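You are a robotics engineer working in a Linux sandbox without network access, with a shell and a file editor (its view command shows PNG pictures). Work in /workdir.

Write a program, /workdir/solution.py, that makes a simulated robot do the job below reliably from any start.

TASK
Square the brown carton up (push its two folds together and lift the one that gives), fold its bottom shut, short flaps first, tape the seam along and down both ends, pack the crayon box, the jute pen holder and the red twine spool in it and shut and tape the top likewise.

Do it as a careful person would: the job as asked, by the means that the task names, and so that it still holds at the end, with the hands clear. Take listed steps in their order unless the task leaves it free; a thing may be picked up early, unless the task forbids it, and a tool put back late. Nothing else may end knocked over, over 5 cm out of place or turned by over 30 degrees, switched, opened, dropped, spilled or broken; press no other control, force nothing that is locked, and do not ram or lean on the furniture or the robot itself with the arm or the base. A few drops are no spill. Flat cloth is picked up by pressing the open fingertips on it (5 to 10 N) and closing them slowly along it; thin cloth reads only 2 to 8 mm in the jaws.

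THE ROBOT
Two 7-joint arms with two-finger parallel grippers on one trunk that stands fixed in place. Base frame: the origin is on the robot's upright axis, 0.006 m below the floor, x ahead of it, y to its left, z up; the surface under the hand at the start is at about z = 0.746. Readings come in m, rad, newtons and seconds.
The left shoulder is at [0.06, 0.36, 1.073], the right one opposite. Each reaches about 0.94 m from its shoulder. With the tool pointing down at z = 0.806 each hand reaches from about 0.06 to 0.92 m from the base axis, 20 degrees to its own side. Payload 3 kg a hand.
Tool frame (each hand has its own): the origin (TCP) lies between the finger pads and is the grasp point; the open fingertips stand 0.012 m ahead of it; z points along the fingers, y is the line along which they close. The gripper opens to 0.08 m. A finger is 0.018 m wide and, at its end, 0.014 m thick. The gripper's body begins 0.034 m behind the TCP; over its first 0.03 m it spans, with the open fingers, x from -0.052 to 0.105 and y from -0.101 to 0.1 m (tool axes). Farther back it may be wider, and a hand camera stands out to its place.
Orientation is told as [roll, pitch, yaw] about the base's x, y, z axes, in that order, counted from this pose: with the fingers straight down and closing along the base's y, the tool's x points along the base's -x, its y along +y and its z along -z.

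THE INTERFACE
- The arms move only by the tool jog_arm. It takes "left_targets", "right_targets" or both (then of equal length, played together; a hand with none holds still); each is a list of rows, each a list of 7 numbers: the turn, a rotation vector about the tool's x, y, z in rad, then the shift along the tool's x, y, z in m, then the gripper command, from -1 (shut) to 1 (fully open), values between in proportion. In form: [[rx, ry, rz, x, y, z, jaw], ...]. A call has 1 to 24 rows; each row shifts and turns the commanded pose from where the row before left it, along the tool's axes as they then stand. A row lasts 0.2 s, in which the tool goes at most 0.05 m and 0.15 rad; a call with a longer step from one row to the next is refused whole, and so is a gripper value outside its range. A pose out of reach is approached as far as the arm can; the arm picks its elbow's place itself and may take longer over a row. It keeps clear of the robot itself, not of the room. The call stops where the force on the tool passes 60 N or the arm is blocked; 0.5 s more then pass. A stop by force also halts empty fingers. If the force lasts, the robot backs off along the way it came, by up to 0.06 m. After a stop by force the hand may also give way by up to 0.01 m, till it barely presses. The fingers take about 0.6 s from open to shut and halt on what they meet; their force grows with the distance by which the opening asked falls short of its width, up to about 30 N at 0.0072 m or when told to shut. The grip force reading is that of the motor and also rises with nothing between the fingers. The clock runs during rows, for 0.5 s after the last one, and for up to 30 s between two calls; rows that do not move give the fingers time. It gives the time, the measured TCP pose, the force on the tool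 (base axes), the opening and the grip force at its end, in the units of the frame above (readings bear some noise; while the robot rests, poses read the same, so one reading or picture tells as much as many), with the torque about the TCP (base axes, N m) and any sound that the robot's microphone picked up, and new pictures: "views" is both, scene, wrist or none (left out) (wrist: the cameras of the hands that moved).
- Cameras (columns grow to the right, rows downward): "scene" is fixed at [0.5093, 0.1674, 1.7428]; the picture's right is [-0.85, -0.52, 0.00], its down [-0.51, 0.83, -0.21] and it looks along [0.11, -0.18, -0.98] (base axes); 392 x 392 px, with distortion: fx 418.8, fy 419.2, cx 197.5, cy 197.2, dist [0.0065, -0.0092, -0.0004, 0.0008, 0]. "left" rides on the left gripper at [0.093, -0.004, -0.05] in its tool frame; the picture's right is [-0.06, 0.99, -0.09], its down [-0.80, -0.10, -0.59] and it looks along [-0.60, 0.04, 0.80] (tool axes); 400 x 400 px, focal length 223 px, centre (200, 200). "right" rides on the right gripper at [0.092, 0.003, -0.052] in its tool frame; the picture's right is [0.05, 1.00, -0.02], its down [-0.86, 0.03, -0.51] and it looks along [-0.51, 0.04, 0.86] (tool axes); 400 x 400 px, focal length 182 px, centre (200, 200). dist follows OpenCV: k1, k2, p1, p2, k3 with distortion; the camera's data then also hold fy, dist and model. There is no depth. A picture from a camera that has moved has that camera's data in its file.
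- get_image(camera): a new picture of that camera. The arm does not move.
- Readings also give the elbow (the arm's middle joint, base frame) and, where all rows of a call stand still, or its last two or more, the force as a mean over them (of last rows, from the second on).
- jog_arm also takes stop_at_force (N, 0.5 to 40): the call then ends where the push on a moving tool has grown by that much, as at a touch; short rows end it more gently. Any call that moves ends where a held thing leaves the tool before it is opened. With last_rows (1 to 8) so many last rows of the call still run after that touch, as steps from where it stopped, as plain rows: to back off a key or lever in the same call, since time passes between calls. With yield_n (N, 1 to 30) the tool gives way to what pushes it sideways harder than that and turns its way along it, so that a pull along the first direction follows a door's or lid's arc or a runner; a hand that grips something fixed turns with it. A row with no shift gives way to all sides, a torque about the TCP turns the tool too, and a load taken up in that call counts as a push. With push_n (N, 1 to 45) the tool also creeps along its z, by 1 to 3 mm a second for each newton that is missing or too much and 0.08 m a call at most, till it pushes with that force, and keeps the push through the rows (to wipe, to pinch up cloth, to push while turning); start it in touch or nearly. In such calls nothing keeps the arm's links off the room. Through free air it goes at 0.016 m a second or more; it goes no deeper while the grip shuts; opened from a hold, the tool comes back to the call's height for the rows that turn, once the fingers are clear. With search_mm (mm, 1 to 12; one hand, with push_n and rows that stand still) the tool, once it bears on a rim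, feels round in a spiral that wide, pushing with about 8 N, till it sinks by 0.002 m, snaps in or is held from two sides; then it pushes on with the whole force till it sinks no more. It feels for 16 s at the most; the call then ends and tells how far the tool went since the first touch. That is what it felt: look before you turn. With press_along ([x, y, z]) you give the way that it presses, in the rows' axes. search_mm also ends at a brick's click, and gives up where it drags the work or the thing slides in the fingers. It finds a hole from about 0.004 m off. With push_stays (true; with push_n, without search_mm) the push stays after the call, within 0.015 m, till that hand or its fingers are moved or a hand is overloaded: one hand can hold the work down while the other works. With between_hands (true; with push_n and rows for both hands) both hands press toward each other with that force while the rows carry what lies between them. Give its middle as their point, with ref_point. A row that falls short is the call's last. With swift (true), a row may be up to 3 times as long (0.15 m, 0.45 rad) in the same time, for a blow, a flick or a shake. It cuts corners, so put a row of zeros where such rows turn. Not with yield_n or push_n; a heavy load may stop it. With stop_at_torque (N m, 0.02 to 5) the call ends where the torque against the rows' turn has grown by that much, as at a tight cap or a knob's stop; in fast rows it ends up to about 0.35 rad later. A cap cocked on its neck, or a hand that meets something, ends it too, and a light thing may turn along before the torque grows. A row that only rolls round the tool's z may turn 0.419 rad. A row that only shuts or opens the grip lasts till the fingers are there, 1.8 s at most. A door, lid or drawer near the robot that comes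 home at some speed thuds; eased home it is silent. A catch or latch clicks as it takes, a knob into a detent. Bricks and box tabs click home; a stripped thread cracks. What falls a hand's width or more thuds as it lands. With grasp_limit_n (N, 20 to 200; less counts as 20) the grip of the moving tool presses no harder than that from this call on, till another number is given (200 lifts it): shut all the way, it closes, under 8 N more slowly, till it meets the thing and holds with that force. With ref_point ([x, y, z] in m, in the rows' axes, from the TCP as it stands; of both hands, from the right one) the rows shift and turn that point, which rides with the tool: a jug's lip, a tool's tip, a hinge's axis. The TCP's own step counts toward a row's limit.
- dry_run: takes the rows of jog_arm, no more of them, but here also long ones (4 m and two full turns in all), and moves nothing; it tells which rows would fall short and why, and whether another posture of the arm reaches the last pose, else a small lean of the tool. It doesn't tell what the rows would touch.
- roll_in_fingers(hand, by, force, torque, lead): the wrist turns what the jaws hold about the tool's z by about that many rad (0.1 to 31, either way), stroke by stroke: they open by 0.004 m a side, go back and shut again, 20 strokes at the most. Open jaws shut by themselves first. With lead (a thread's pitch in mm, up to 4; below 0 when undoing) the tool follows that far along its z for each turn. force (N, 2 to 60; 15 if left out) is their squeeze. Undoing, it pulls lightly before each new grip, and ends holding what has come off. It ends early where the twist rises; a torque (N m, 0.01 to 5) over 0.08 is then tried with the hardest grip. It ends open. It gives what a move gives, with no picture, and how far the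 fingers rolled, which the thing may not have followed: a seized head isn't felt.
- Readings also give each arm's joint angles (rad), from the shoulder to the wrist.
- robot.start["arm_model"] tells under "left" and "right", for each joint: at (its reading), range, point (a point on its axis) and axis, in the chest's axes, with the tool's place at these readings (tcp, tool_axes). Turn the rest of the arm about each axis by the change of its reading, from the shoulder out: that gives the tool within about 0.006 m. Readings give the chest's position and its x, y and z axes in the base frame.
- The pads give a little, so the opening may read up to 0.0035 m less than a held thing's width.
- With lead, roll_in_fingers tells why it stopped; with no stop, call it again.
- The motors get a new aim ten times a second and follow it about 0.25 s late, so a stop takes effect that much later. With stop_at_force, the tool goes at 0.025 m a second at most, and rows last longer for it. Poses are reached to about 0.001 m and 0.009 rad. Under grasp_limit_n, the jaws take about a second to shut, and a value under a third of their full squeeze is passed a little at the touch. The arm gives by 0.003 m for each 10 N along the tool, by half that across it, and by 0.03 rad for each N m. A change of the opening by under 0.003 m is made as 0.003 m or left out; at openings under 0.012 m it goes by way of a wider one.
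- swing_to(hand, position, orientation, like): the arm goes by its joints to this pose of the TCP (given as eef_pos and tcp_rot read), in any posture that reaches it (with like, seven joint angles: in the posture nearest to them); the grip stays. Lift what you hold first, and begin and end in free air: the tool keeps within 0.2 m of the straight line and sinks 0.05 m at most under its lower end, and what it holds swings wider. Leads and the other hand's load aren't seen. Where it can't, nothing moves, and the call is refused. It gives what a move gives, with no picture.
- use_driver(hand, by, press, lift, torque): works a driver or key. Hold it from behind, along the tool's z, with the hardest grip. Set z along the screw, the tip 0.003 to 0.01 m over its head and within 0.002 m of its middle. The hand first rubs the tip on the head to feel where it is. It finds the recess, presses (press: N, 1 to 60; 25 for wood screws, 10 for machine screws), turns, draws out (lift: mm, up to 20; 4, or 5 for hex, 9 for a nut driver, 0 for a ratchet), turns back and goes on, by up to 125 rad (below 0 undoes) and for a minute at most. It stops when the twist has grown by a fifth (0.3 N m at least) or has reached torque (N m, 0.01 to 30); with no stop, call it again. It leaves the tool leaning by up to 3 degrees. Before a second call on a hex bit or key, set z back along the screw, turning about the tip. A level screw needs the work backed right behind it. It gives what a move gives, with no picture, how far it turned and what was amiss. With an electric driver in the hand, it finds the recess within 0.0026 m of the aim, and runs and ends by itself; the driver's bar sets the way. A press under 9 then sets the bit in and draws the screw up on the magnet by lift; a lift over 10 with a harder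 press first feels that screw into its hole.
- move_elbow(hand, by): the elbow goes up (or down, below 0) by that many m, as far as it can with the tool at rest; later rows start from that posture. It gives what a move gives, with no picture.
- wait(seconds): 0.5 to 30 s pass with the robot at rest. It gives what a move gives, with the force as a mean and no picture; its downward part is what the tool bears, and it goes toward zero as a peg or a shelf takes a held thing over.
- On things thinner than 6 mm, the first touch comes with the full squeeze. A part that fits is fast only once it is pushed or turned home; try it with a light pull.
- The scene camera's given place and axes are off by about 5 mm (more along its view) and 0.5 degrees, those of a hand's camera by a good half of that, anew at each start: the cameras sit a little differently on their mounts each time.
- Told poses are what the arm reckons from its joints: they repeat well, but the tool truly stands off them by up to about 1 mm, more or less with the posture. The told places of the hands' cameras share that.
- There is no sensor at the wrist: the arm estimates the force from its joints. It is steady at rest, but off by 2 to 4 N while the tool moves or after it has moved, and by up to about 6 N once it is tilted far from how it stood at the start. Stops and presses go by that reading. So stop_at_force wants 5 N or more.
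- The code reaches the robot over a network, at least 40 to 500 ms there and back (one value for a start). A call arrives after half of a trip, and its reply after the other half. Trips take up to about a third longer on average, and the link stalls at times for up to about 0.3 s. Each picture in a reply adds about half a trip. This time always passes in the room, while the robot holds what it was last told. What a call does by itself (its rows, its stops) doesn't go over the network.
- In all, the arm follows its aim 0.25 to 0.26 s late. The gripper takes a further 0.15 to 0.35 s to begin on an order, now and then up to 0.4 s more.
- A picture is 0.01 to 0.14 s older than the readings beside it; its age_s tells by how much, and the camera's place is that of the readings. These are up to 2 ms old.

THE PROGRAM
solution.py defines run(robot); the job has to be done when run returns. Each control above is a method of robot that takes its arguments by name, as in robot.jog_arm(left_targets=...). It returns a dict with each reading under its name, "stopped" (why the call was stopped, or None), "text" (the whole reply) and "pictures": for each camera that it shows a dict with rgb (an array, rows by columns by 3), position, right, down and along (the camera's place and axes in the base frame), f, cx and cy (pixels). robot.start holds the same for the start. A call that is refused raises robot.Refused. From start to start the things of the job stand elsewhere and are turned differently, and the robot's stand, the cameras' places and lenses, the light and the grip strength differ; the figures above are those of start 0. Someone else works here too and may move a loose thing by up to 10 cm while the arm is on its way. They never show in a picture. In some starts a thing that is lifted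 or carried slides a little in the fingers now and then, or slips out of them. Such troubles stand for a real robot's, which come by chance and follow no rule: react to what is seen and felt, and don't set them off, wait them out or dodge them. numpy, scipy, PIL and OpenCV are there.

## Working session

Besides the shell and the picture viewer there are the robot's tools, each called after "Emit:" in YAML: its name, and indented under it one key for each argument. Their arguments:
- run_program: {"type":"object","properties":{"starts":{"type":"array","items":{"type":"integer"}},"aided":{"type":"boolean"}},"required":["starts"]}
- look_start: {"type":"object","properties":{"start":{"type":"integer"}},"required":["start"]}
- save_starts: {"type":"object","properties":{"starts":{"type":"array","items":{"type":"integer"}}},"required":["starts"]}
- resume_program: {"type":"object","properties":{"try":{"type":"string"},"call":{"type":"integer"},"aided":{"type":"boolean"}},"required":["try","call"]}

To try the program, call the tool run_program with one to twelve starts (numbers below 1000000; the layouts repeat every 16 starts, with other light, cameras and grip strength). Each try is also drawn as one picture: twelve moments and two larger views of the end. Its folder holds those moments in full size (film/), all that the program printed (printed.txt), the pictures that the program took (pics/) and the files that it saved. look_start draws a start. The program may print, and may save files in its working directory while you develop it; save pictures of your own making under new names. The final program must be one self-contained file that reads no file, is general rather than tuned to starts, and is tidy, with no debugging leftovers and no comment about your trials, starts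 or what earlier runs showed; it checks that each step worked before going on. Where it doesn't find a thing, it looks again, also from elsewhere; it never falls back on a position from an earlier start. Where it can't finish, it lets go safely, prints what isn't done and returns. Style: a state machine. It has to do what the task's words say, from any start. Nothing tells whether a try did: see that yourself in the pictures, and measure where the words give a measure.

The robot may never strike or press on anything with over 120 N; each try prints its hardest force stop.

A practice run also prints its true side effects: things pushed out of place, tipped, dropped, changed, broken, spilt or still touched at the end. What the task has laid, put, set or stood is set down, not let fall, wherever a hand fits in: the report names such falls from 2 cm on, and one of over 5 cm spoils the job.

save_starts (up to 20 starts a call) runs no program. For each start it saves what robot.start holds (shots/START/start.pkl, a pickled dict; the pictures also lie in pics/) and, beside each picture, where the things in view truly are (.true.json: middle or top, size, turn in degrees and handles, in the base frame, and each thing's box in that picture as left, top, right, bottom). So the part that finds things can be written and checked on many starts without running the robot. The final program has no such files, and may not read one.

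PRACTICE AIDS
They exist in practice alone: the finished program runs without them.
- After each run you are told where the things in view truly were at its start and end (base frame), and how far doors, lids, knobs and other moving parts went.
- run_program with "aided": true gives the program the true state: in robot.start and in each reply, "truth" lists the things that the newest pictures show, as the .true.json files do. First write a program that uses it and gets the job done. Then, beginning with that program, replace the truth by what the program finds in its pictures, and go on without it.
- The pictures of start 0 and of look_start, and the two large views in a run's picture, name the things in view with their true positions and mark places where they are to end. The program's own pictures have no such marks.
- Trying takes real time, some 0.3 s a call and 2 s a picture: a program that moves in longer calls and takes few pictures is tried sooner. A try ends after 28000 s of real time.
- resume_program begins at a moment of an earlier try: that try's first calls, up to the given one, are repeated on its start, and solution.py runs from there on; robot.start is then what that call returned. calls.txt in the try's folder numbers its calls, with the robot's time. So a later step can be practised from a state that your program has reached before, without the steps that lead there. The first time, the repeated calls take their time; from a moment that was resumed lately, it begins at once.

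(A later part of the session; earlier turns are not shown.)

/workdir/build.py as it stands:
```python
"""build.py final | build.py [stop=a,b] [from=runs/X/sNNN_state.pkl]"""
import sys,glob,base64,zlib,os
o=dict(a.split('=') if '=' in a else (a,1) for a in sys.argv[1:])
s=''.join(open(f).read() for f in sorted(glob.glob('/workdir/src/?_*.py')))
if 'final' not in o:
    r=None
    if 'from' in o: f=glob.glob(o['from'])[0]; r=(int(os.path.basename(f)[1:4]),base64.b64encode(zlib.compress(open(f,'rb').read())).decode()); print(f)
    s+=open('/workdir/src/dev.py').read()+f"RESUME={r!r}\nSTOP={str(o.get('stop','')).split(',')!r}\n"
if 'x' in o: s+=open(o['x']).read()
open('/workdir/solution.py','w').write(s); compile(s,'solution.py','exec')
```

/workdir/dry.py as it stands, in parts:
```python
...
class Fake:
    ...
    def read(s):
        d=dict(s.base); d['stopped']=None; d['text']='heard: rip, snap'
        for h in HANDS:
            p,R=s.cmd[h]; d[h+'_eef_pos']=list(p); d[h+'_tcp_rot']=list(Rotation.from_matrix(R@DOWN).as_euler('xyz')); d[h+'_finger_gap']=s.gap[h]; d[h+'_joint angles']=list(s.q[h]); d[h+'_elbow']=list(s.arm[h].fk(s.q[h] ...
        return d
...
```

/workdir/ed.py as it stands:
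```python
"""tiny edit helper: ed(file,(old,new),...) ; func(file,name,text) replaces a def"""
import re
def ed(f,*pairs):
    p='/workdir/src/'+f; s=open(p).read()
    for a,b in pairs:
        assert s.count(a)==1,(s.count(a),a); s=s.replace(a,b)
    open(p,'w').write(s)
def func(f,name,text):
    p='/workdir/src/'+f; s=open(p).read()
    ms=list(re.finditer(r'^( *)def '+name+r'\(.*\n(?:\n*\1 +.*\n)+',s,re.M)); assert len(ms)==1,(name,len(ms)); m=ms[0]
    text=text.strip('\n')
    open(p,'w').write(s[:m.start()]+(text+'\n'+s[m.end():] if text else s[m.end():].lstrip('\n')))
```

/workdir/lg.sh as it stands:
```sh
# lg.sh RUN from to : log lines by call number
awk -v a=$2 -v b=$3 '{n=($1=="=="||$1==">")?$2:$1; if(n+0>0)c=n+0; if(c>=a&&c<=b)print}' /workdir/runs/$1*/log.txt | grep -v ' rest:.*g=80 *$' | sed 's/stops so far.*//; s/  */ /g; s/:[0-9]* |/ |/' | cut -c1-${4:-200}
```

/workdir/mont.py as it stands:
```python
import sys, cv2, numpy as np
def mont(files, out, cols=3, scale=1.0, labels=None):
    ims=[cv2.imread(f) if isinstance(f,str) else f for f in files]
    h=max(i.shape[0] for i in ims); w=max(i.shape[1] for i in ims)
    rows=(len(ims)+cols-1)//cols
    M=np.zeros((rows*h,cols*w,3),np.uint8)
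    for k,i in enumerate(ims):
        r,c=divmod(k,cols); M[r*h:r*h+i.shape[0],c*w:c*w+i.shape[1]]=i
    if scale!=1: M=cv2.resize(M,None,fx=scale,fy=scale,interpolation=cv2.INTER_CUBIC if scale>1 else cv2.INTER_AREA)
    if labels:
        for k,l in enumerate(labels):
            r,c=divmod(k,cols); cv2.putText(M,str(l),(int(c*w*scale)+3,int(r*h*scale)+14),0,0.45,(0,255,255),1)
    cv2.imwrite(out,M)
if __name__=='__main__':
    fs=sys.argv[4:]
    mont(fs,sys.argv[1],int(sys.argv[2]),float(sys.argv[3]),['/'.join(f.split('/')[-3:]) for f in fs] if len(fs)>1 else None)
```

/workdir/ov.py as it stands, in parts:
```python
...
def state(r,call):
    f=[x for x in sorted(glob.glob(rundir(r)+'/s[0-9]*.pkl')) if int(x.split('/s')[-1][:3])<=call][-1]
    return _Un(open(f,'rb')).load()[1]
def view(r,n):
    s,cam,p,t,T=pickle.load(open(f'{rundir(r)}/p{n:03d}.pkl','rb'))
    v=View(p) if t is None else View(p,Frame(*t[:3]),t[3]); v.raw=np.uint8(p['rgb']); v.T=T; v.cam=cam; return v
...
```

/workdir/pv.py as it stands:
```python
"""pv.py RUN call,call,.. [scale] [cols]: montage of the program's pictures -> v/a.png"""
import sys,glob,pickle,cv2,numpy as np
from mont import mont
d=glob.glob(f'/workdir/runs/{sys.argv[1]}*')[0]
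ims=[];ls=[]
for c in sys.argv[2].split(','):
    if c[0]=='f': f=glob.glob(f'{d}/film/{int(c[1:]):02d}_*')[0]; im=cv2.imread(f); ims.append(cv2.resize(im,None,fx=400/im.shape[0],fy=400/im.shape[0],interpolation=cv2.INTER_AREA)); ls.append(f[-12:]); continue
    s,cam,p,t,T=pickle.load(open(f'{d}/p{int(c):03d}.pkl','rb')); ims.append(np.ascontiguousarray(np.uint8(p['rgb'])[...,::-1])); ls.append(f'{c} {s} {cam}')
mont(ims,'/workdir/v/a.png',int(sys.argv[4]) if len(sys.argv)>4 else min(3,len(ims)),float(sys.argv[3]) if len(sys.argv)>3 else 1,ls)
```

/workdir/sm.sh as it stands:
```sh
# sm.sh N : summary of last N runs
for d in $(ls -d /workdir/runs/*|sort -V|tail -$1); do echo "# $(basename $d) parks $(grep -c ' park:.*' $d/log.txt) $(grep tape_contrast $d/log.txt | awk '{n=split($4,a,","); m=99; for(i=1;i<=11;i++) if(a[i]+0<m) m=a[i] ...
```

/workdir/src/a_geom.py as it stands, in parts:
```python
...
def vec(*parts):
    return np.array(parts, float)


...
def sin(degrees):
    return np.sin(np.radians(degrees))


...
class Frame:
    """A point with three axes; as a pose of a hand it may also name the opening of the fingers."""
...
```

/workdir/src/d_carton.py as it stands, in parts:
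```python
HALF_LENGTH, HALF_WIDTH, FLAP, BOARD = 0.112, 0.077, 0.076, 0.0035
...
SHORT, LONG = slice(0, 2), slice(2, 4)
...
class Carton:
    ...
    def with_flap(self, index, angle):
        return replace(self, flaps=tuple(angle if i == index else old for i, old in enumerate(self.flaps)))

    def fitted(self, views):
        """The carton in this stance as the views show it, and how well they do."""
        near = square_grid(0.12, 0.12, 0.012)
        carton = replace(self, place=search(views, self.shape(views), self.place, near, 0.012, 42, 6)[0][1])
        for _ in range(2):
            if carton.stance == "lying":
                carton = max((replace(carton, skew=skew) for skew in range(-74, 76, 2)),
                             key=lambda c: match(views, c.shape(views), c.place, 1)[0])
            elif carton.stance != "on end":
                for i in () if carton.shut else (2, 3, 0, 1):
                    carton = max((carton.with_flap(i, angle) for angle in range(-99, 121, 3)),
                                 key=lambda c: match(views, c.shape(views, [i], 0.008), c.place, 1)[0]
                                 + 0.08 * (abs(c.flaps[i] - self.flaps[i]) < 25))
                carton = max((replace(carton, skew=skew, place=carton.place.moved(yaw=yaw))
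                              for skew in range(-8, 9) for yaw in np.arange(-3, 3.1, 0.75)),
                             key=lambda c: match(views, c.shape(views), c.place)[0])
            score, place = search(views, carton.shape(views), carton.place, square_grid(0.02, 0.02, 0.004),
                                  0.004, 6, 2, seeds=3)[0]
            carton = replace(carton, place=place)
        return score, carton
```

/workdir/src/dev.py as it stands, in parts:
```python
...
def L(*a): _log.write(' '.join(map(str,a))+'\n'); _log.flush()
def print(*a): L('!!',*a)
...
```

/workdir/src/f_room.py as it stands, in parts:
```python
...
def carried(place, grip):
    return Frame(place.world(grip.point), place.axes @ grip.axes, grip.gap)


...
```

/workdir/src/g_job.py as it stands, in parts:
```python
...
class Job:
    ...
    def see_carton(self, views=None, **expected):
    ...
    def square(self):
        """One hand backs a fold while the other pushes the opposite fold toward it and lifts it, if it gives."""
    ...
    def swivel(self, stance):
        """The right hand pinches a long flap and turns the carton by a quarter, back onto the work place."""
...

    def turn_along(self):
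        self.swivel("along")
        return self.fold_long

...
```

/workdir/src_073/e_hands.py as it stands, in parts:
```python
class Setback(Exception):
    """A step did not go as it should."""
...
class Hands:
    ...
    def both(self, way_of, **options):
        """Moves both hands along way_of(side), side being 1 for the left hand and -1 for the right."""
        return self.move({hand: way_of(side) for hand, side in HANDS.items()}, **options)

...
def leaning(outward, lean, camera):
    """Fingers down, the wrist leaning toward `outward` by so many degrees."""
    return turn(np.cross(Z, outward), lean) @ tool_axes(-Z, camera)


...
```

View /workdir/v/a.png

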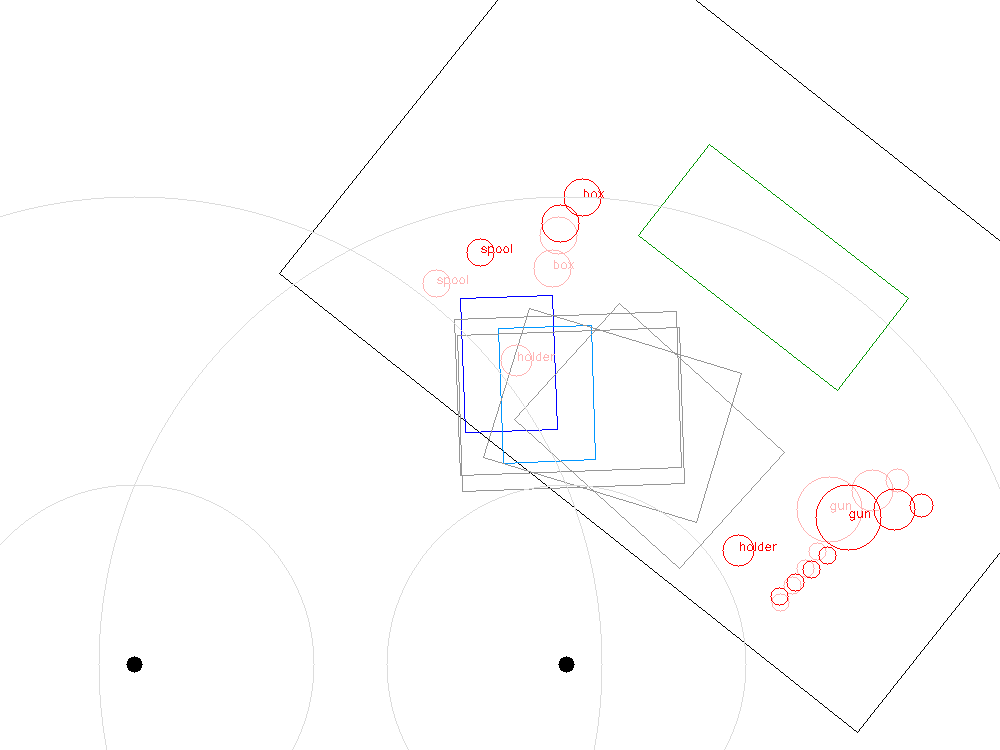

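Emit:
run_program:
  starts: [8,24,9,41]
  aided: true

```text
start 8: the program ran to its end; ended at 952 s after 450 calls; force stops 0; side effects: none; picture: runs/079_start8/film.png
truly, at the start (base frame, m): brown carton middle [0.493, -0.445, 0.733], turned -132.0 degrees; crayon box middle [0.751, -0.341, 0.742], turned -10.0 degrees; brown carton inside top [0.458, -0.413, 0.81], turned -132.0 degrees; jute pen holder middle [0.569, -0.279, 0.765], turned 153.0 degrees; red twine spool middle [0.693, -0.146, 0.753], turned 11.0 degrees; brown carton back wall middle [0.392, -0.556, 0.742], turned to 178.0 degrees (shut 90.0, open 0.0); brown carton back bottom flap middle [0.324, -0.494, 0.742], turned to 0.0 degrees (shut 90.0, open 0.0); brown carton right wall middle [0.368, -0.582, 0.735], turned to 2.0 degrees (shut 90.0, open 0.0); brown carton right bottom flap middle [0.304, -0.523, 0.735], turned to -0.0 degrees (shut 90.0, open 0.0); brown carton back top flap middle [0.46, -0.617, 0.742], turned to 0.0 degrees (shut 90.0, open 0.0); brown carton right top flap middle [0.433, -0.64, 0.735], turned to -0.0 degrees (shut 90.0, open 0.0); brown carton front bottom flap middle [0.425, -0.383, 0.733], turned to 0.0 degrees (shut 90.0, open 0.0); brown carton left wall middle [0.516, -0.419, 0.739], turned to 2.0 degrees (shut 90.0, open 0.0); brown carton left bottom flap middle [0.451, -0.36, 0.739], turned to 0.0 degrees (shut 90.0, open 0.0); brown carton front top flap middle [0.56, -0.506, 0.733], turned to 0.0 degrees (shut 90.0, open 0.0); brown carton left top flap middle [0.581, -0.477, 0.739], turned to 0.0 degrees (shut 90.0, open 0.0)
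truly, at the end (base frame, m): brown carton middle [0.557, -0.188, 0.786], turned 2.0 degrees; brown carton left top flap middle [0.489, -0.265, 0.835], turned to 90.3 degrees (shut 90.0, open 0.0); brown carton front top flap middle [0.558, -0.226, 0.839], turned to 90.3 degrees (shut 90.0, open 0.0); brown carton back top flap middle [0.567, -0.303, 0.839], turned to 90.3 degrees (shut 90.0, open 0.0); brown carton left wall middle [0.451, -0.268, 0.786], turned to 87.4 degrees (shut 90.0, open 0.0); brown carton back wall middle [0.568, -0.341, 0.786], turned to 92.6 degrees (shut 90.0, open 0.0)
truly, parts that move: brown carton back wall turns from 90 (shut) to 0 (open) degrees: 178 at the start, 84.9 to 178 on the way, 92.6 at the end; brown carton back bottom flap turns from 90 (shut) to 0 (open) degrees: 0 at the start, -2.7 to 90.4 on the way, 90 at the end; brown carton right wall turns from 90 (shut) to 0 (open) degrees: 2 at the start, 2 to 95.1 on the way, 87.4 at the end; brown carton right bottom flap turns from 90 (shut) to 0 (open) degrees: -0 at the start, -0 to 172 on the way, 89.7 at the end; brown carton back top flap turns from 90 (shut) to 0 (open) degrees: 0 at the start, -97.7 to 90.3 on the way, 90.3 at the end; brown carton right top flap turns from 90 (shut) to 0 (open) degrees: -0 at the start, -0 to 172 on the way, 91.1 at the end; brown carton front bottom flap turns from 90 (shut) to 0 (open) degrees: 0 at the start, -1.8 to 90.3 on the way, 90 at the end; brown carton left wall turns from 90 (shut) to 0 (open) degrees: 2 at the start, 2 to 95.1 on the way, 87.4 at the end

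start 24: the program ran to its end; ended at 861 s after 431 calls; force stops 0; side effects: none; picture: runs/079_start24/film.png
truly, at the start (base frame, m): brown carton middle [0.493, -0.445, 0.733], turned -132.0 degrees; crayon box middle [0.751, -0.341, 0.742], turned -10.0 degrees; brown carton inside top [0.458, -0.413, 0.81], turned -132.0 degrees; jute pen holder middle [0.569, -0.279, 0.765], turned 153.0 degrees; red twine spool middle [0.693, -0.146, 0.753], turned 11.0 degrees; brown carton back bottom flap middle [0.324, -0.494, 0.742], turned to 0.0 degrees (shut 90.0, open 0.0); brown carton back wall middle [0.392, -0.556, 0.742], turned to 178.0 degrees (shut 90.0, open 0.0); brown carton right bottom flap middle [0.304, -0.523, 0.735], turned to -0.0 degrees (shut 90.0, open 0.0); brown carton right wall middle [0.368, -0.582, 0.735], turned to 2.0 degrees (shut 90.0, open 0.0); brown carton back top flap middle [0.46, -0.617, 0.742], turned to 0.0 degrees (shut 90.0, open 0.0); brown carton front bottom flap middle [0.425, -0.383, 0.733], turned to 0.0 degrees (shut 90.0, open 0.0); brown carton right top flap middle [0.433, -0.64, 0.735], turned to -0.0 degrees (shut 90.0, open 0.0); brown carton left bottom flap middle [0.451, -0.36, 0.739], turned to 0.0 degrees (shut 90.0, open 0.0); brown carton left wall middle [0.516, -0.419, 0.739], turned to 2.0 degrees (shut 90.0, open 0.0); brown carton front top flap middle [0.56, -0.506, 0.733], turned to 0.0 degrees (shut 90.0, open 0.0); brown carton left top flap middle [0.581, -0.477, 0.739], turned to 0.0 degrees (shut 90.0, open 0.0)
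truly, at the end (base frame, m): brown carton middle [0.552, -0.184, 0.786], turned 2.0 degrees; brown carton left top flap middle [0.483, -0.262, 0.835], turned to 90.2 degrees (shut 90.0, open 0.0); brown carton front top flap middle [0.553, -0.223, 0.839], turned to 90.3 degrees (shut 90.0, open 0.0); brown carton back top flap middle [0.561, -0.299, 0.839], turned to 90.3 degrees (shut 90.0, open 0.0); brown carton left wall middle [0.445, -0.264, 0.786], turned to 87.4 degrees (shut 90.0, open 0.0); brown carton back wall middle [0.562, -0.338, 0.786], turned to 92.6 degrees (shut 90.0, open 0.0)
truly, parts that move: brown carton back bottom flap turns from 90 (shut) to 0 (open) degrees: 0 at the start, -0.1 to 90.3 on the way, 90 at the end; brown carton back wall turns from 90 (shut) to 0 (open) degrees: 178 at the start, 85.3 to 178 on the way, 92.6 at the end; brown carton right bottom flap turns from 90 (shut) to 0 (open) degrees: -0 at the start, -0 to 172 on the way, 89.7 at the end; brown carton right wall turns from 90 (shut) to 0 (open) degrees: 2 at the start, 2 to 94.7 on the way, 87.4 at the end; brown carton back top flap turns from 90 (shut) to 0 (open) degrees: 0 at the start, -97.8 to 90.3 on the way, 90.3 at the end; brown carton front bottom flap turns from 90 (shut) to 0 (open) degrees: 0 at the start, 0 to 90.3 on the way, 90 at the end; brown carton right top flap turns from 90 (shut) to 0 (open) degrees: -0 at the start, -0.1 to 170.6 on the way, 90.1 at the end; brown carton left bottom flap turns from 90 (shut) to 0 (open) degrees: 0 at the start, 0 to 169.3 on the way, 89.7 at the end

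start 9: the program ran to its end; ended at 354 s after 180 calls; force stops 0; side effects: none; picture: runs/079_start9/film.png
truly, at the start (base frame, m): brown carton middle [0.494, -0.051, 0.743], turned -87.0 degrees; crayon box middle [0.675, 0.24, 0.754], turned -153.0 degrees; brown carton inside top [0.447, -0.053, 0.82], turned -87.0 degrees; jute pen holder middle [0.54, 0.223, 0.777], turned 162.0 degrees; red twine spool middle [0.486, 0.124, 0.763], turned -13.0 degrees; carton leaflet middle [0.833, -0.125, 0.874], turned -95.0 degrees; brown carton back top flap middle [0.594, -0.195, 0.752], turned to 0.0 degrees (shut 90.0, open 0.0); brown carton front top flap middle [0.585, -0.045, 0.743], turned to 0.0 degrees (shut 90.0, open 0.0); brown carton back wall middle [0.503, -0.2, 0.752], turned to 178.0 degrees (shut 90.0, open 0.0); brown carton left top flap middle [0.579, -0.01, 0.75], turned to 0.0 degrees (shut 90.0, open 0.0); brown carton right wall middle [0.505, -0.236, 0.746], turned to 2.0 degrees (shut 90.0, open 0.0); brown carton left wall middle [0.492, -0.016, 0.75], turned to 2.0 degrees (shut 90.0, open 0.0); brown carton back bottom flap middle [0.412, -0.206, 0.752], turned to 0.0 degrees (shut 90.0, open 0.0); red tape gun middle [0.536, -0.422, 0.77], turned 64.0 degrees; brown carton right bottom flap middle [0.417, -0.24, 0.746], turned to -0.0 degrees (shut 90.0, open 0.0); brown carton front bottom flap middle [0.403, -0.056, 0.743], turned to 0.0 degrees (shut 90.0, open 0.0)
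truly, at the end (base frame, m): brown carton middle [0.381, 0.061, 0.87], turned -97.0 degrees; crayon box middle [0.675, 0.24, 0.754], turned -153.0 degrees; brown carton inside top [0.457, 0.052, 0.917], turned -97.0 degrees; jute pen holder middle [0.605, 0.376, 0.777], turned 162.0 degrees; red twine spool middle [0.657, 0.107, 0.763], turned -14.0 degrees; brown carton front bottom flap middle [0.381, 0.061, 0.962], turned to 0.0 degrees (shut 90.0, open 0.0); brown carton right bottom flap middle [0.444, -0.06, 0.883], turned to 163.3 degrees (shut 90.0, open 0.0); brown carton left bottom flap middle [0.465, 0.141, 0.883], turned to 163.1 degrees (shut 90.0, open 0.0); brown carton right wall middle [0.442, -0.07, 0.87], turned to 81.2 degrees (shut 90.0, open 0.0); brown carton left wall middle [0.468, 0.152, 0.87], turned to 81.2 degrees (shut 90.0, open 0.0); brown carton back bottom flap middle [0.529, 0.02, 0.962], turned to 0.0 degrees (shut 90.0, open 0.0); brown carton back wall middle [0.529, 0.02, 0.87], turned to 98.8 degrees (shut 90.0, open 0.0); brown carton right top flap middle [0.441, -0.07, 0.783], turned to -0.0 degrees (shut 90.0, open 0.0); brown carton left top flap middle [0.468, 0.152, 0.783], turned to 0.0 degrees (shut 90.0, open 0.0); brown carton front top flap middle [0.382, 0.061, 0.779], turned to 1.5 degrees (shut 90.0, open 0.0); brown carton back top flap middle [0.529, 0.02, 0.779], turned to 0.7 degrees (shut 90.0, open 0.0)
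truly, parts that move: brown carton back top flap turns from 90 (shut) to 0 (open) degrees: 0 at the start, -0.1 to 0.8 on the way, 0.7 at the end; brown carton front top flap turns from 90 (shut) to 0 (open) degrees: 0 at the start, 0 to 1.7 on the way, 1.5 at the end; brown carton back wall turns from 90 (shut) to 0 (open) degrees: 178 at the start, 87.8 to 178 on the way, 98.8 at the end; brown carton left top flap turns from 90 (shut) to 0 (open) degrees: 0 at the start, 0 to 0 on the way, 0 at the end; brown carton right wall turns from 90 (shut) to 0 (open) degrees: 2 at the start, 2 to 92.2 on the way, 81.2 at the end; brown carton left wall turns from 90 (shut) to 0 (open) degrees: 2 at the start, 2 to 92.2 on the way, 81.2 at the end; brown carton back bottom flap turns from 90 (shut) to 0 (open) degrees: 0 at the start, 0 to 0 on the way, 0 at the end; brown carton right bottom flap turns from 90 (shut) to 0 (open) degrees: -0 at the start, -0 to 172 on the way, 163.3 at the end

start 41: the program ran to its end; ended at 1076 s after 556 calls; force stops 0; side effects: none; picture: runs/079_start41/film.png
truly, at the start (base frame, m): brown carton middle [0.494, -0.051, 0.743], turned -87.0 degrees; crayon box middle [0.675, 0.24, 0.754], turned -153.0 degrees; brown carton inside top [0.447, -0.053, 0.82], turned -87.0 degrees; jute pen holder middle [0.54, 0.223, 0.777], turned 162.0 degrees; red twine spool middle [0.486, 0.124, 0.763], turned -13.0 degrees; carton leaflet middle [0.833, -0.125, 0.874], turned -95.0 degrees; brown carton back top flap middle [0.594, -0.195, 0.752], turned to 0.0 degrees (shut 90.0, open 0.0); brown carton right top flap middle [0.592, -0.23, 0.746], turned to -0.0 degrees (shut 90.0, open 0.0); brown carton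 back wall middle [0.503, -0.2, 0.752], turned to 178.0 degrees (shut 90.0, open 0.0); brown carton right wall middle [0.505, -0.236, 0.746], turned to 2.0 degrees (shut 90.0, open 0.0); red tape gun middle [0.536, -0.422, 0.77], turned 64.0 degrees; brown carton front top flap middle [0.585, -0.045, 0.743], turned to 0.0 degrees (shut 90.0, open 0.0); brown carton left top flap middle [0.579, -0.01, 0.75], turned to 0.0 degrees (shut 90.0, open 0.0); brown carton back bottom flap middle [0.412, -0.206, 0.752], turned to 0.0 degrees (shut 90.0, open 0.0); brown carton right bottom flap middle [0.417, -0.24, 0.746], turned to -0.0 degrees (shut 90.0, open 0.0); brown carton left wall middle [0.492, -0.016, 0.75], turned to 2.0 degrees (shut 90.0, open 0.0)
truly, at the end (base frame, m): brown carton middle [0.462, 0.116, 0.796], turned -4.0 degrees; brown carton left top flap middle [0.387, 0.046, 0.845], turned to 90.5 degrees (shut 90.0, open 0.0); brown carton front top flap middle [0.46, 0.078, 0.849], turned to 90.4 degrees (shut 90.0, open 0.0); brown carton back top flap middle [0.461, 0.001, 0.849], turned to 90.3 degrees (shut 90.0, open 0.0); brown carton back wall middle [0.458, -0.037, 0.796], turned to 92.5 degrees (shut 90.0, open 0.0); brown carton left wall middle [0.349, 0.047, 0.796], turned to 87.5 degrees (shut 90.0, open 0.0)
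truly, parts that move: brown carton back top flap turns from 90 (shut) to 0 (open) degrees: 0 at the start, -97.5 to 90.4 on the way, 90.3 at the end; brown carton right top flap turns from 90 (shut) to 0 (open) degrees: -0 at the start, -0 to 172 on the way, 92 at the end; brown carton back wall turns from 90 (shut) to 0 (open) degrees: 178 at the start, 85.4 to 178 on the way, 92.5 at the end; brown carton right wall turns from 90 (shut) to 0 (open) degrees: 2 at the start, 2 to 94.6 on the way, 87.5 at the end; brown carton front top flap turns from 90 (shut) to 0 (open) degrees: 0 at the start, -97.2 to 90.4 on the way, 90.4 at the end; brown carton left top flap turns from 90 (shut) to 0 (open) degrees: 0 at the start, 0 to 170.4 on the way, 90.5 at the end; brown carton back bottom flap turns from 90 (shut) to 0 (open) degrees: 0 at the start, -0.2 to 90.4 on the way, 90 at the end; brown carton right bottom flap turns from 90 (shut) to 0 (open) degrees: -0 at the start, -0 to 172 on the way, 89.7 at the end
```

```bash
cd /workdir && bash sm.sh 4
```

```text
# 079_start8 parks 4 [222: 19 20,22 18,18][450: 20 20,22 14,13] snaps 2
    450 !! Done.
# 079_start9 parks 3  snaps 0
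    112 !! fold_short: a short flap sprang back
    134 !! fold_short: a short flap sprang back
    156 !! fold_short: a short flap sprang back
    178 !! fold_short: a short flap sprang back
    180 !! Not done: shutting and taping the bottom, packing the crayon box, packing the twine spool, packing the pen holder, shut
# 079_start24 parks 3 [202: 21 19,20 17,17][431: 22 18,18 14,13] snaps 2
    431 !! Done.
# 079_start41 parks 3 [344: 26 28,28 20,19][556: 25 22,22 10,9] snaps 2
    143 !! tape: stopped in row 11 (right hand): the held thing left the tool
    166 !! retrieve: stopped in row 4 (right hand): the held thing left the tool
    228 !! tape: stopped in row 4 (right hand): the held thing left the tool
    556 !! Done.
```

```bash
cd /workdir; cp -r src src_079; bash lg.sh 079_start9 69 134 190 | grep -v retrace; bash lg.sh 079_start41 143 260 150 | grep "hunt\|^==\|!!"
```

```text
 > 69 see_flat 453,9,741/-4.6
== 69 square t=139 LW=2
 70 square | l 469,210,754 F=0,1,0 g=40 | r 442,-144,765 F=0,0,1 g=79 
 71 square | l 469,202,755 e=1,11,1 r=1 F=3,31,4 g=40 | r 441,-133,784 e=-1,-10,-1 r=1 F=-4,-27,4 g=80 LW=10 wall:451,-64,773/0
 72 square | l 468,191,754 F=0,3,-1 g=40 | r 444,-101,870 F=-1,-3,1 g=80 LW=47 wall:454,-31,857/0
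 73 square | l 470,192,758 F=1,11,-1 g=40 | r 450,-29,909 F=0,-7,2 g=80 LW=84 wall:460,40,896/0
 74 square | l 470,201,757 e=1,3,1 r=1 F=-1,11,-1 g=40 | r 452,-10,909 e=0,-1,4 r=1 F=-1,-6,12 g=80 LW=91 wall:461,60,897/0
 75 square | l 480,340,1007 F=0,0,-1 g=40 LW=92
 77 square | r 450,-35,958 F=0,0,2 g=79 LW=65 wall:456,-7,883/0
== 77 stand_up t=168 LW=65
 78 rest | l 340,207,1141 F=0,1,-1 g=80 | r 316,-97,1139 F=1,0,0 g=79 
 > 82 fitted 0.55 lying 458,53,741/-4.2 (0, 0, 0, 0) skew 22 moved 1,9 err -3,-3
 83 roll_over | l 471,224,999 F=-1,0,-1 g=29 | r 446,-118,999 F=1,0,3 g=30 carton:461,56,743/-94
 85 roll_over | l 470,201,970 F=-1,0,-1 g=29 | r 444,-141,969 F=2,1,3 g=30 
 87 roll_over | l 469,201,859 F=-2,-1,0 g=29 | r 444,-141,859 F=2,2,4 g=30 
 88 roll_over | l 468,179,858 e=0,6,-1 r=1 F=-4,13,3 g=29 | r 449,-71,860 e=0,-3,1 r=0 F=-1,-10,6 g=31 LW=89 wall:461,53,897/0
 90 roll_over | l 504,168,879 e=0,5,-1 r=0 F=-1,10,0 g=29 | r 486,-83,879 e=0,-4,-1 r=0 F=1,-10,2 g=30 LW=90 carton:379,51,876/-94/t90 wall:532,39,877/0
 91 roll_over | l 505,191,870 F=-3,-1,1 g=29 | r 484,-106,870 F=2,2,3 g=30 carton:380,52,870/-94/t90 wall:533,40,870/0
 92 roll_over | l 506,200,1020 F=-2,-1,-1 g=29 | r 483,-116,1021 F=1,1,2 g=30 
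 > 97 fitted 0.57 across 456,46,741/-4.2 (0, 0, 0, 0) skew 0 moved 1,2 err -1,0
== 97 fold_short t=209 LW=90
 98 fold_short | l 474,216,961 F=-1,1,0 g=59 | r 458,-125,961 F=0,1,0 g=60 
 99 fold_short | l 470,159,949 F=-3,3,4 g=59 | r 463,-69,950 F=1,-3,5 g=60 LB=43 RB=43 LW=89
 100 fold_short | l 469,154,940 F=-3,0,4 g=60 | r 463,-64,941 F=1,-2,6 g=60 LB=55 RB=54
 101 fold_short | l 470,152,934 F=-2,1,7 g=60 | r 463,-62,935 F=0,2,9 g=61 LB=64 RB=65
 102 fold_short | l 470,153,930 F=-1,-2,7 g=60 | r 463,-63,931 e=0,1,4 r=1 F=2,3,9 g=61 LB=73 RB=74
 103 fold_short | l 470,155,927 e=1,-3,3 r=1 F=-1,-4,7 g=60 | r 463,-65,928 e=1,2,4 r=1 F=0,4,8 g=61 LB=82 RB=82
 104 fold_short | l 470,158,921 e=0,-3,3 r=1 F=0,-6,8 g=60 | r 462,-68,921 e=0,3,3 r=1 F=1,7,8 g=61 LB=94 RB=95
 105 fold_short | l 470,160,914 e=1,-3,2 r=1 F=-1,-6,5 g=60 | r 462,-69,915 e=0,3,3 r=1 F=1,7,6 g=61 LB=110 RB=109
 106 fold_short | l 471,177,904 e=0,-3,3 r=1 F=0,-5,5 g=60 | r 461,-86,904 e=0,3,2 r=0 F=2,5,5 g=61 LB=172 RB=172
 107 fold_short | l 470,164,1042 F=-1,0,-1 g=59 | r 462,-73,1042 F=1,1,1 g=60 LB=141 RB=141 LW=86 carton:379,56,870/-95/t90 wall:531,32,870/0
 > 112 fitted 0.45 across 454,43,741/-4.6 (6, -21, 0, 0) skew 3 moved -2,-3 err -1,-1
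!! fold_short: a short flap sprang back
 113 let_go | l 339,208,1141 F=1,1,-1 g=80 
 114 let_go | r 317,-97,1142 F=0,0,1 g=80 
== 114 recover t=242 LB=141 RB=141 FT=1 LW=86
 > 119 fitted 0.44 across 454,42,741/-4.4 (6, -21, 0, 0) skew 3 moved 0,-1 err -1,-2
== 119 fold_short t=245 LB=141 RB=141 FT=1 LW=86
 120 fold_short | l 472,212,962 F=0,1,-1 g=59 | r 456,-129,961 F=1,0,2 g=60 
 121 fold_short | l 467,156,947 F=-1,1,0 g=59 | r 460,-73,948 F=0,0,1 g=60 
 122 fold_short | l 466,150,938 F=-1,0,-1 g=59 | r 461,-68,938 F=1,0,2 g=60 
 123 fold_short | l 466,149,932 F=0,1,0 g=59 | r 460,-67,931 F=-1,0,1 g=60 
 124 fold_short | l 466,151,928 F=-1,1,-1 g=59 | r 460,-68,927 F=1,1,1 g=60 
 125 fold_short | l 467,153,924 F=0,0,-1 g=59 | r 460,-71,924 F=0,0,1 g=60 
 126 fold_short | l 468,157,918 F=0,1,-1 g=59 | r 460,-74,918 F=0,0,1 g=60 
 127 fold_short | l 467,158,912 F=-1,1,0 g=59 | r 459,-76,912 F=0,0,2 g=60 
 128 fold_short | l 468,174,904 e=-1,-1,3 r=0 F=-1,-4,2 g=60 | r 459,-88,904 e=1,5,3 r=0 F=0,9,6 g=61 LB=170 RB=172
 129 fold_short | l 467,160,1043 F=-1,1,-1 g=59 | r 459,-76,1042 F=1,0,1 g=60 LB=153 RB=153 LW=84 wall:530,28,870/0
 > 134 fitted 0.44 across 453,44,741/-5.4 (9, -24, 0, 0) skew 6 moved -1,1 err -1,1
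!! fold_short: a short flap sprang back
!! tape: stopped in row 11 (right hand): the held thing left the tool; the commanded pose is now the measured one
== 145 recover t=283 BB=45 FB=45 LB=91 RB=91 FT=1 LW=87
== 150 retrieve t=288 BB=45 FB=45 LB=91 RB=91 FT=1 LW=87
 > 155 hunt Toppled 508,-392,742/-118.6
!! retrieve: stopped in row 4 (right hand): the held thing left the tool; the commanded pose is now the measured one
== 168 recover t=320 BB=45 FB=45 LB=91 RB=91 FT=1 LW=87
== 173 retrieve t=325 BB=45 FB=45 LB=91 RB=91 FT=1 LW=87
 > 178 hunt FlippedGun 513,-177,742/15.5
== 195 retrieve t=376 BB=45 FB=45 LB=91 RB=91 FT=1 LW=87
 > 200 hunt Gun 480,-356,742/-29.5
== 202 recover t=386 BB=45 FB=45 LB=91 RB=91 FT=1 LW=87
== 207 fold_long t=390 BB=45 FB=45 LB=91 RB=91 FT=1 LW=87
== 216 tape t=410 BB=48 FB=48 LB=91 RB=91 FT=1 LW=87
!! tape: stopped in row 4 (right hand): the held thing left the tool; the commanded pose is now the measured one
== 230 recover t=436 BB=48 FB=48 LB=91 RB=91 FT=1 LW=87
== 235 retrieve t=443 BB=48 FB=48 LB=91 RB=91 FT=1 LW=87
 > 240 hunt Toppled 545,-217,742/83.0
== 256 retrieve t=483 BB=48 FB=48 LB=91 RB=91 FT=1 LW=87
```

```bash
cd /workdir && cat ov.py; for d in runs/07[0139]_start*; do grep "== .* turn_along" $d/log.txt | grep -o "[LR][BT]=[0-9]*" | tr '\n' ' '; echo -n "| "; done; python3 pv.py 079_start9 111,112 1.2
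```

```text
"""offline vision helpers on saved runs"""
import warnings;warnings.simplefilter('ignore')
import sys,glob,pickle,time,numpy as np
exec(''.join(open(f).read() for f in sorted(glob.glob('src/?_*.py'))))
from mont import mont
np.set_printoptions(precision=3,suppress=True,linewidth=170)
class _Un(pickle.Unpickler):
    def persistent_load(s,k): return globals()[k]
P=lambda p:f'{np.int32(p.point[:2]*1000)}/{p.yaw:.0f}'
def rundir(r): return glob.glob(f'runs/{r}')[0]
def state(r,call):
    f=[x for x in sorted(glob.glob(rundir(r)+'/s[0-9]*.pkl')) if int(x.split('/s')[-1][:3])<=call][-1]
    return _Un(open(f,'rb')).load()[1]
def view(r,n):
    s,cam,p,t,T=pickle.load(open(f'{rundir(r)}/p{n:03d}.pkl','rb'))
    v=View(p) if t is None else View(p,Frame(*t[:3]),t[3]); v.raw=np.uint8(p['rgb']); v.T=T; v.cam=cam; return v
NAMES=dict(gun='red tape gun',box='crayon box',spool='red twine spool',holder='jute pen holder')
def draw(v,items,k=2):
    im=cv2.resize((v.raw[:,:,::-1]*(0.6+0.4*v.free[...,None])).astype(np.uint8),None,fx=k,fy=k,interpolation=cv2.INTER_CUBIC)
    for sh,pl in items:
        for p,s in zip(v.pixels(pl.world(sh[:,:3])),sh):
            if abs(p).max()<2000: cv2.circle(im,tuple(np.int32((p+.5)*k)),1,(0,255,0) if not s[6:].any() else (255,255,0) if s[6:].sum()>0 else (255,0,0),-1)
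    return im
LB=107 RB=107 LB=90 RB=90 LT=89 RT=91 | LB=101 RB=102 LB=90 RB=90 LT=92 RT=92 | LB=98 RB=99 LB=90 RB=90 LT=90 RT=90 | LB=102 RB=103 LB=90 RB=90 LT=91 RT=92 | LB=110 RB=110 LB=90 RB=90 LT=92 RT=93 | LB=93 RB=95 LB=90 RB=90 LT=90 RT=92 | | LB=115 RB=115 | LB=98 RB=100 LB=108 RB=108 | LB=105 RB=106 LB=113 RB=113 LB=90 RB=95 LT=90 RT=90 | LB=97 RB=98 LB=90 RB=90 LT=90 RT=90 | LB=100 RB=101 LB=90 RB=90 LT=90 RT=92 | LB=104 RB=104 | LB=108 RB=109 | LB=107 RB=108 LB=90 RB=90 LT=90 RT=90 | LB=101 RB=102 | | LB=97 RB=98 LB=90 RB=90 LT=92 RT=91 | LB=104 RB=104 | LB=109 RB=110 LB=90 RB=90 LT=90 RT=92 | LB=99 RB=99 | LB=104 RB=104 | LB=100 RB=101 | | LB=102 RB=103 LB=90 RB=90 LT=90 RT=89 | LB=108 RB=109 LB=90 RB=90 LT=90 RT=92 | LB=102 RB=103 LB=90 RB=90 LT=90 RT=91 | | 
```

View /workdir/v/a.png

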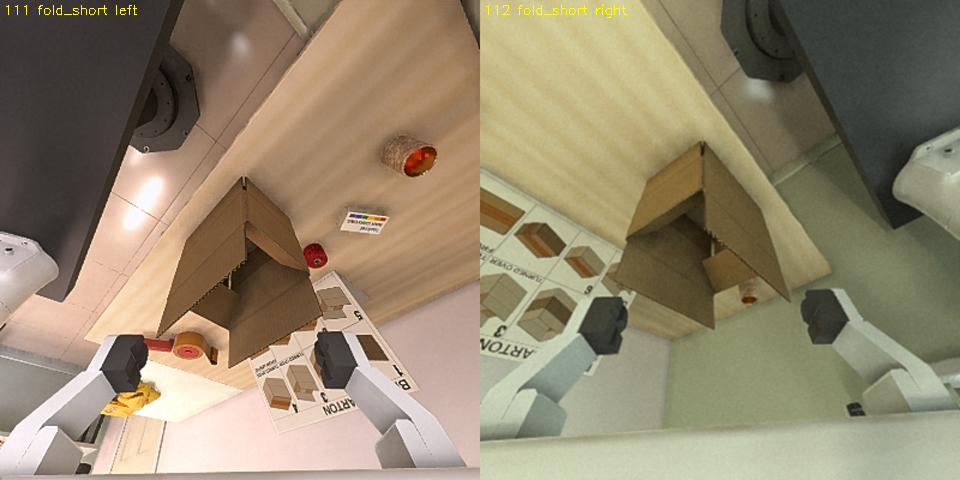

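```bash
cd /workdir && python3 - <<'E'
from ed import *
ed('d_carton.py',("""                    carton = max((carton.with_flap(i, angle) for angle in range(-99, 121, 3)),
""","""                    carton = max((carton.with_flap(i, angle) for angle in (range(-30, 166, 3) if i < 2 else range(-99, 106, 3))),
"""))
E
cat > t.py <<'E'
from ov import *
import re
for d in sorted(glob.glob('runs/07[139]_start*')):
    r=d[5:]; L=open(d+'/log.txt').read()
    st=None
    for l in L.splitlines():
        if l.startswith('=='): st=l.split()[2]
        if st=='fold_short' and ' fitted ' in l:
            n=int(l.split()[1]); vs=[view(r,n-1),view(r,n)]; c=state(r,n-2)['carton']; c=replace(c,flaps=(95,95,*c.flaps[LONG]))
            s,f=c.fitted(vs); T=vs[1].T; e='top' if c.upright else 'bottom'
            print(r,n,f'{s:.2f}',f.flaps[:2],f.skew,'true',[round(T[f'{w} {e} flap']['now']) for w in('left','right')],round(90-T['left wall']['now']),end=' | ')
E
python3 t.py
```

```text
071_start20 79 0.48 (99, 99) 2 true [97, 98] 3 | 071_start20 289 0.49 (93, 93) -3 true [90, 90] 2 | 071_start21 80 0.51 (99, 99) 3 true [100, 101] 3 | 071_start21 290 0.54 (90, 90) -2 true [90, 92] 2 | 071_start24 112 0.42 (105, 102) 2 true [104, 104] 3 | 071_start25 121 0.46 (108, 108) 1 true [108, 109] 3 | 071_start28 81 0.48 (162, 108) 3 true [107, 108] 3 | 071_start28 299 0.48 (90, 93) -3 true [90, 90] 3 | 071_start40 96 0.47 (102, 102) 3 true [101, 102] 3 | 071_start44 79 0.52 (99, 99) 3 true [97, 98] 3 | 071_start44 303 0.52 (93, 93) -2 true [92, 91] 2 | 073_start24 143 0.40 (105, 102) 1 true [104, 104] 3 | 073_start25 125 0.44 (108, 108) 1 true [109, 110] 3 | 073_start25 344 0.51 (93, 90) -3 true [90, 92] 2 | 073_start40 123 0.47 (102, 99) 3 true [99, 99] 3 | 073_start41 111 0.51 (105, 102) 1 true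 [104, 104] 3 | 073_start8 108 0.41 (102, 99) 3 true [100, 101] 3 | 079_start24 121 0.41 (102, 102) 2 true [102, 103] 3 | 079_start24 347 0.42 (90, 90) -3 true [90, 89] 2 | 079_start41 112 0.54 (108, 153) 2 true [108, 109] 3 | 079_start41 476 0.59 (90, 90) -3 true [90, 92] 3 | 079_start8 140 0.42 (99, 99) 4 true [102, 103] 3 | 079_start8 366 0.43 (87, 87) -2 true [90, 91] 2 | 079_start9 112 0.53 (138, 153) 4 true [141, 141] 4 | 079_start9 134 0.51 (150, 150) 8 true [153, 153] 6 | 079_start9 156 0.54 (156, 150) 8 true [160, 160] 7 | 079_start9 178 0.54 (159, 150) 8 true [163, 163] 9 | 
```

```bash
cd /workdir && python3 - <<'E'
from ed import *
ed('g_job.py',("""    def turn_along(self):
        self.swivel("along")
""",'''    def free_short(self):
        """Short flaps that are wedged deep inside come up when the hands pinch the long flaps and shift the carton square."""
        carton = self.carton

        def pinch(side, skew, gap, rise=0.0):
            point = vec(-side * HALF_WIDTH, side * (0.08 + HALF_WIDTH * sin(skew)), carton.top + 0.058 + rise)
            return carried(carton.place, Frame(point, leaning(side * Y, 10, side * Y), gap))

        past_square = -3 * np.sign(carton.skew)
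        self.hands.both(lambda side: [pinch(side, carton.skew, 0.05, rise) for rise in (0.09, 0.04)])
        self.hands.both(lambda side: [pinch(side, carton.skew, 0.05)], step=0.01)
        self.hands.both(lambda side: [pinch(side, carton.skew, 0)] * 3, grasp_limit_n=200)
        self.hands.both(lambda side: [pinch(side, past_square, 0)], step=0.002)
        self.hands.both(lambda side: [pinch(side, 0, 0.05)] * 3 + [pinch(side, 0, 0.05, 0.09)])
        if not 70 < min(self.see_carton(flaps=(90, 90, *carton.flaps[LONG]), skew=0).flaps[SHORT]) < 120:
            raise Setback("the short flaps do not lie level")
        return self.turn_along

    def turn_along(self):
        if min(self.carton.flaps[SHORT]) >= 120:
            return self.free_short
        self.swivel("along")
'''))
E
python3 build.py from=runs/079_start9/s097_fold_short.pkl stop=tape
```

```text
runs/079_start9/s097_fold_short.pkl
```

Emit:
resume_program:
  try: "079_start9"
  call: 97
  aided: true

```text
start 9: the program ran to its end; ended at 540 s after 203 calls; force stops 4, the hardest at 68 N; side effects: none; picture: runs/080_start9/film.png
truly, at the start (base frame, m): brown carton middle [0.494, -0.051, 0.743], turned -87.0 degrees; crayon box middle [0.675, 0.24, 0.754], turned -153.0 degrees; brown carton inside top [0.447, -0.053, 0.82], turned -87.0 degrees; jute pen holder middle [0.54, 0.223, 0.777], turned 162.0 degrees; red twine spool middle [0.486, 0.124, 0.763], turned -13.0 degrees; carton leaflet middle [0.833, -0.125, 0.874], turned -95.0 degrees; brown carton back top flap middle [0.594, -0.195, 0.752], turned to 0.0 degrees (shut 90.0, open 0.0); brown carton front top flap middle [0.585, -0.045, 0.743], turned to 0.0 degrees (shut 90.0, open 0.0); brown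 carton back wall middle [0.503, -0.2, 0.752], turned to 178.0 degrees (shut 90.0, open 0.0); brown carton left top flap middle [0.579, -0.01, 0.75], turned to 0.0 degrees (shut 90.0, open 0.0); brown carton right wall middle [0.505, -0.236, 0.746], turned to 2.0 degrees (shut 90.0, open 0.0); brown carton left wall middle [0.492, -0.016, 0.75], turned to 2.0 degrees (shut 90.0, open 0.0); brown carton back bottom flap middle [0.412, -0.206, 0.752], turned to 0.0 degrees (shut 90.0, open 0.0); red tape gun middle [0.536, -0.422, 0.77], turned 64.0 degrees; brown carton right bottom flap middle [0.417, -0.24, 0.746], turned to -0.0 degrees (shut 90.0, open 0.0); brown carton front bottom flap middle [0.403, -0.056, 0.743], turned to 0.0 degrees (shut 90.0, open 0.0)
truly, at the end (base frame, m): brown carton middle [0.414, 0.046, 0.87], turned -91.0 degrees; crayon box middle [0.675, 0.24, 0.754], turned -153.0 degrees; brown carton inside top [0.491, 0.044, 0.917], turned -91.0 degrees; jute pen holder middle [0.605, 0.376, 0.777], turned 162.0 degrees; red twine spool middle [0.657, 0.107, 0.763], turned -14.0 degrees; brown carton front bottom flap middle [0.414, 0.046, 0.961], turned to -1.5 degrees (shut 90.0, open 0.0); brown carton right bottom flap middle [0.491, -0.042, 0.942], turned to 53.0 degrees (shut 90.0, open 0.0); brown carton left bottom flap middle [0.491, 0.115, 0.931], turned to 72.2 degrees (shut 90.0, open 0.0); brown carton left wall middle [0.494, 0.151, 0.87], turned to 86.9 degrees (shut 90.0, open 0.0); brown carton right wall middle [0.488, -0.072, 0.87], turned to 86.9 degrees (shut 90.0, open 0.0); brown carton back bottom flap middle [0.569, 0.034, 0.961], turned to -1.4 degrees (shut 90.0, open 0.0); brown carton back wall middle [0.568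, 0.034, 0.87], turned to 93.1 degrees (shut 90.0, open 0.0); brown carton left top flap middle [0.494, 0.151, 0.782], turned to 1.2 degrees (shut 90.0, open 0.0); brown carton right top flap middle [0.487, -0.073, 0.782], turned to -0.7 degrees (shut 90.0, open 0.0); brown carton front top flap middle [0.411, 0.046, 0.779], turned to -4.6 degrees (shut 90.0, open 0.0); brown carton back top flap middle [0.561, 0.034, 0.779], turned to 9.3 degrees (shut 90.0, open 0.0)
truly, parts that move: brown carton back top flap turns from 90 (shut) to 0 (open) degrees: 0 at the start, 0 to 19.7 on the way, 9.3 at the end; brown carton front top flap turns from 90 (shut) to 0 (open) degrees: 0 at the start, -18.6 to 0.3 on the way, -4.6 at the end; brown carton back wall turns from 90 (shut) to 0 (open) degrees: 178 at the start, 87.8 to 178 on the way, 93.1 at the end; brown carton left top flap turns from 90 (shut) to 0 (open) degrees: 0 at the start, 0 to 1.2 on the way, 1.2 at the end; brown carton right wall turns from 90 (shut) to 0 (open) degrees: 2 at the start, 2 to 92.2 on the way, 86.9 at the end; brown carton left wall turns from 90 (shut) to 0 (open) degrees: 2 at the start, 2 to 92.2 on the way, 86.9 at the end; brown carton back bottom flap turns from 90 (shut) to 0 (open) degrees: 0 at the start, -5.6 to 0 on the way, -1.4 at the end; brown carton right bottom flap turns from 90 (shut) to 0 (open) degrees: -0 at the start, -0 to 91.8 on the way, 53 at the end
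```

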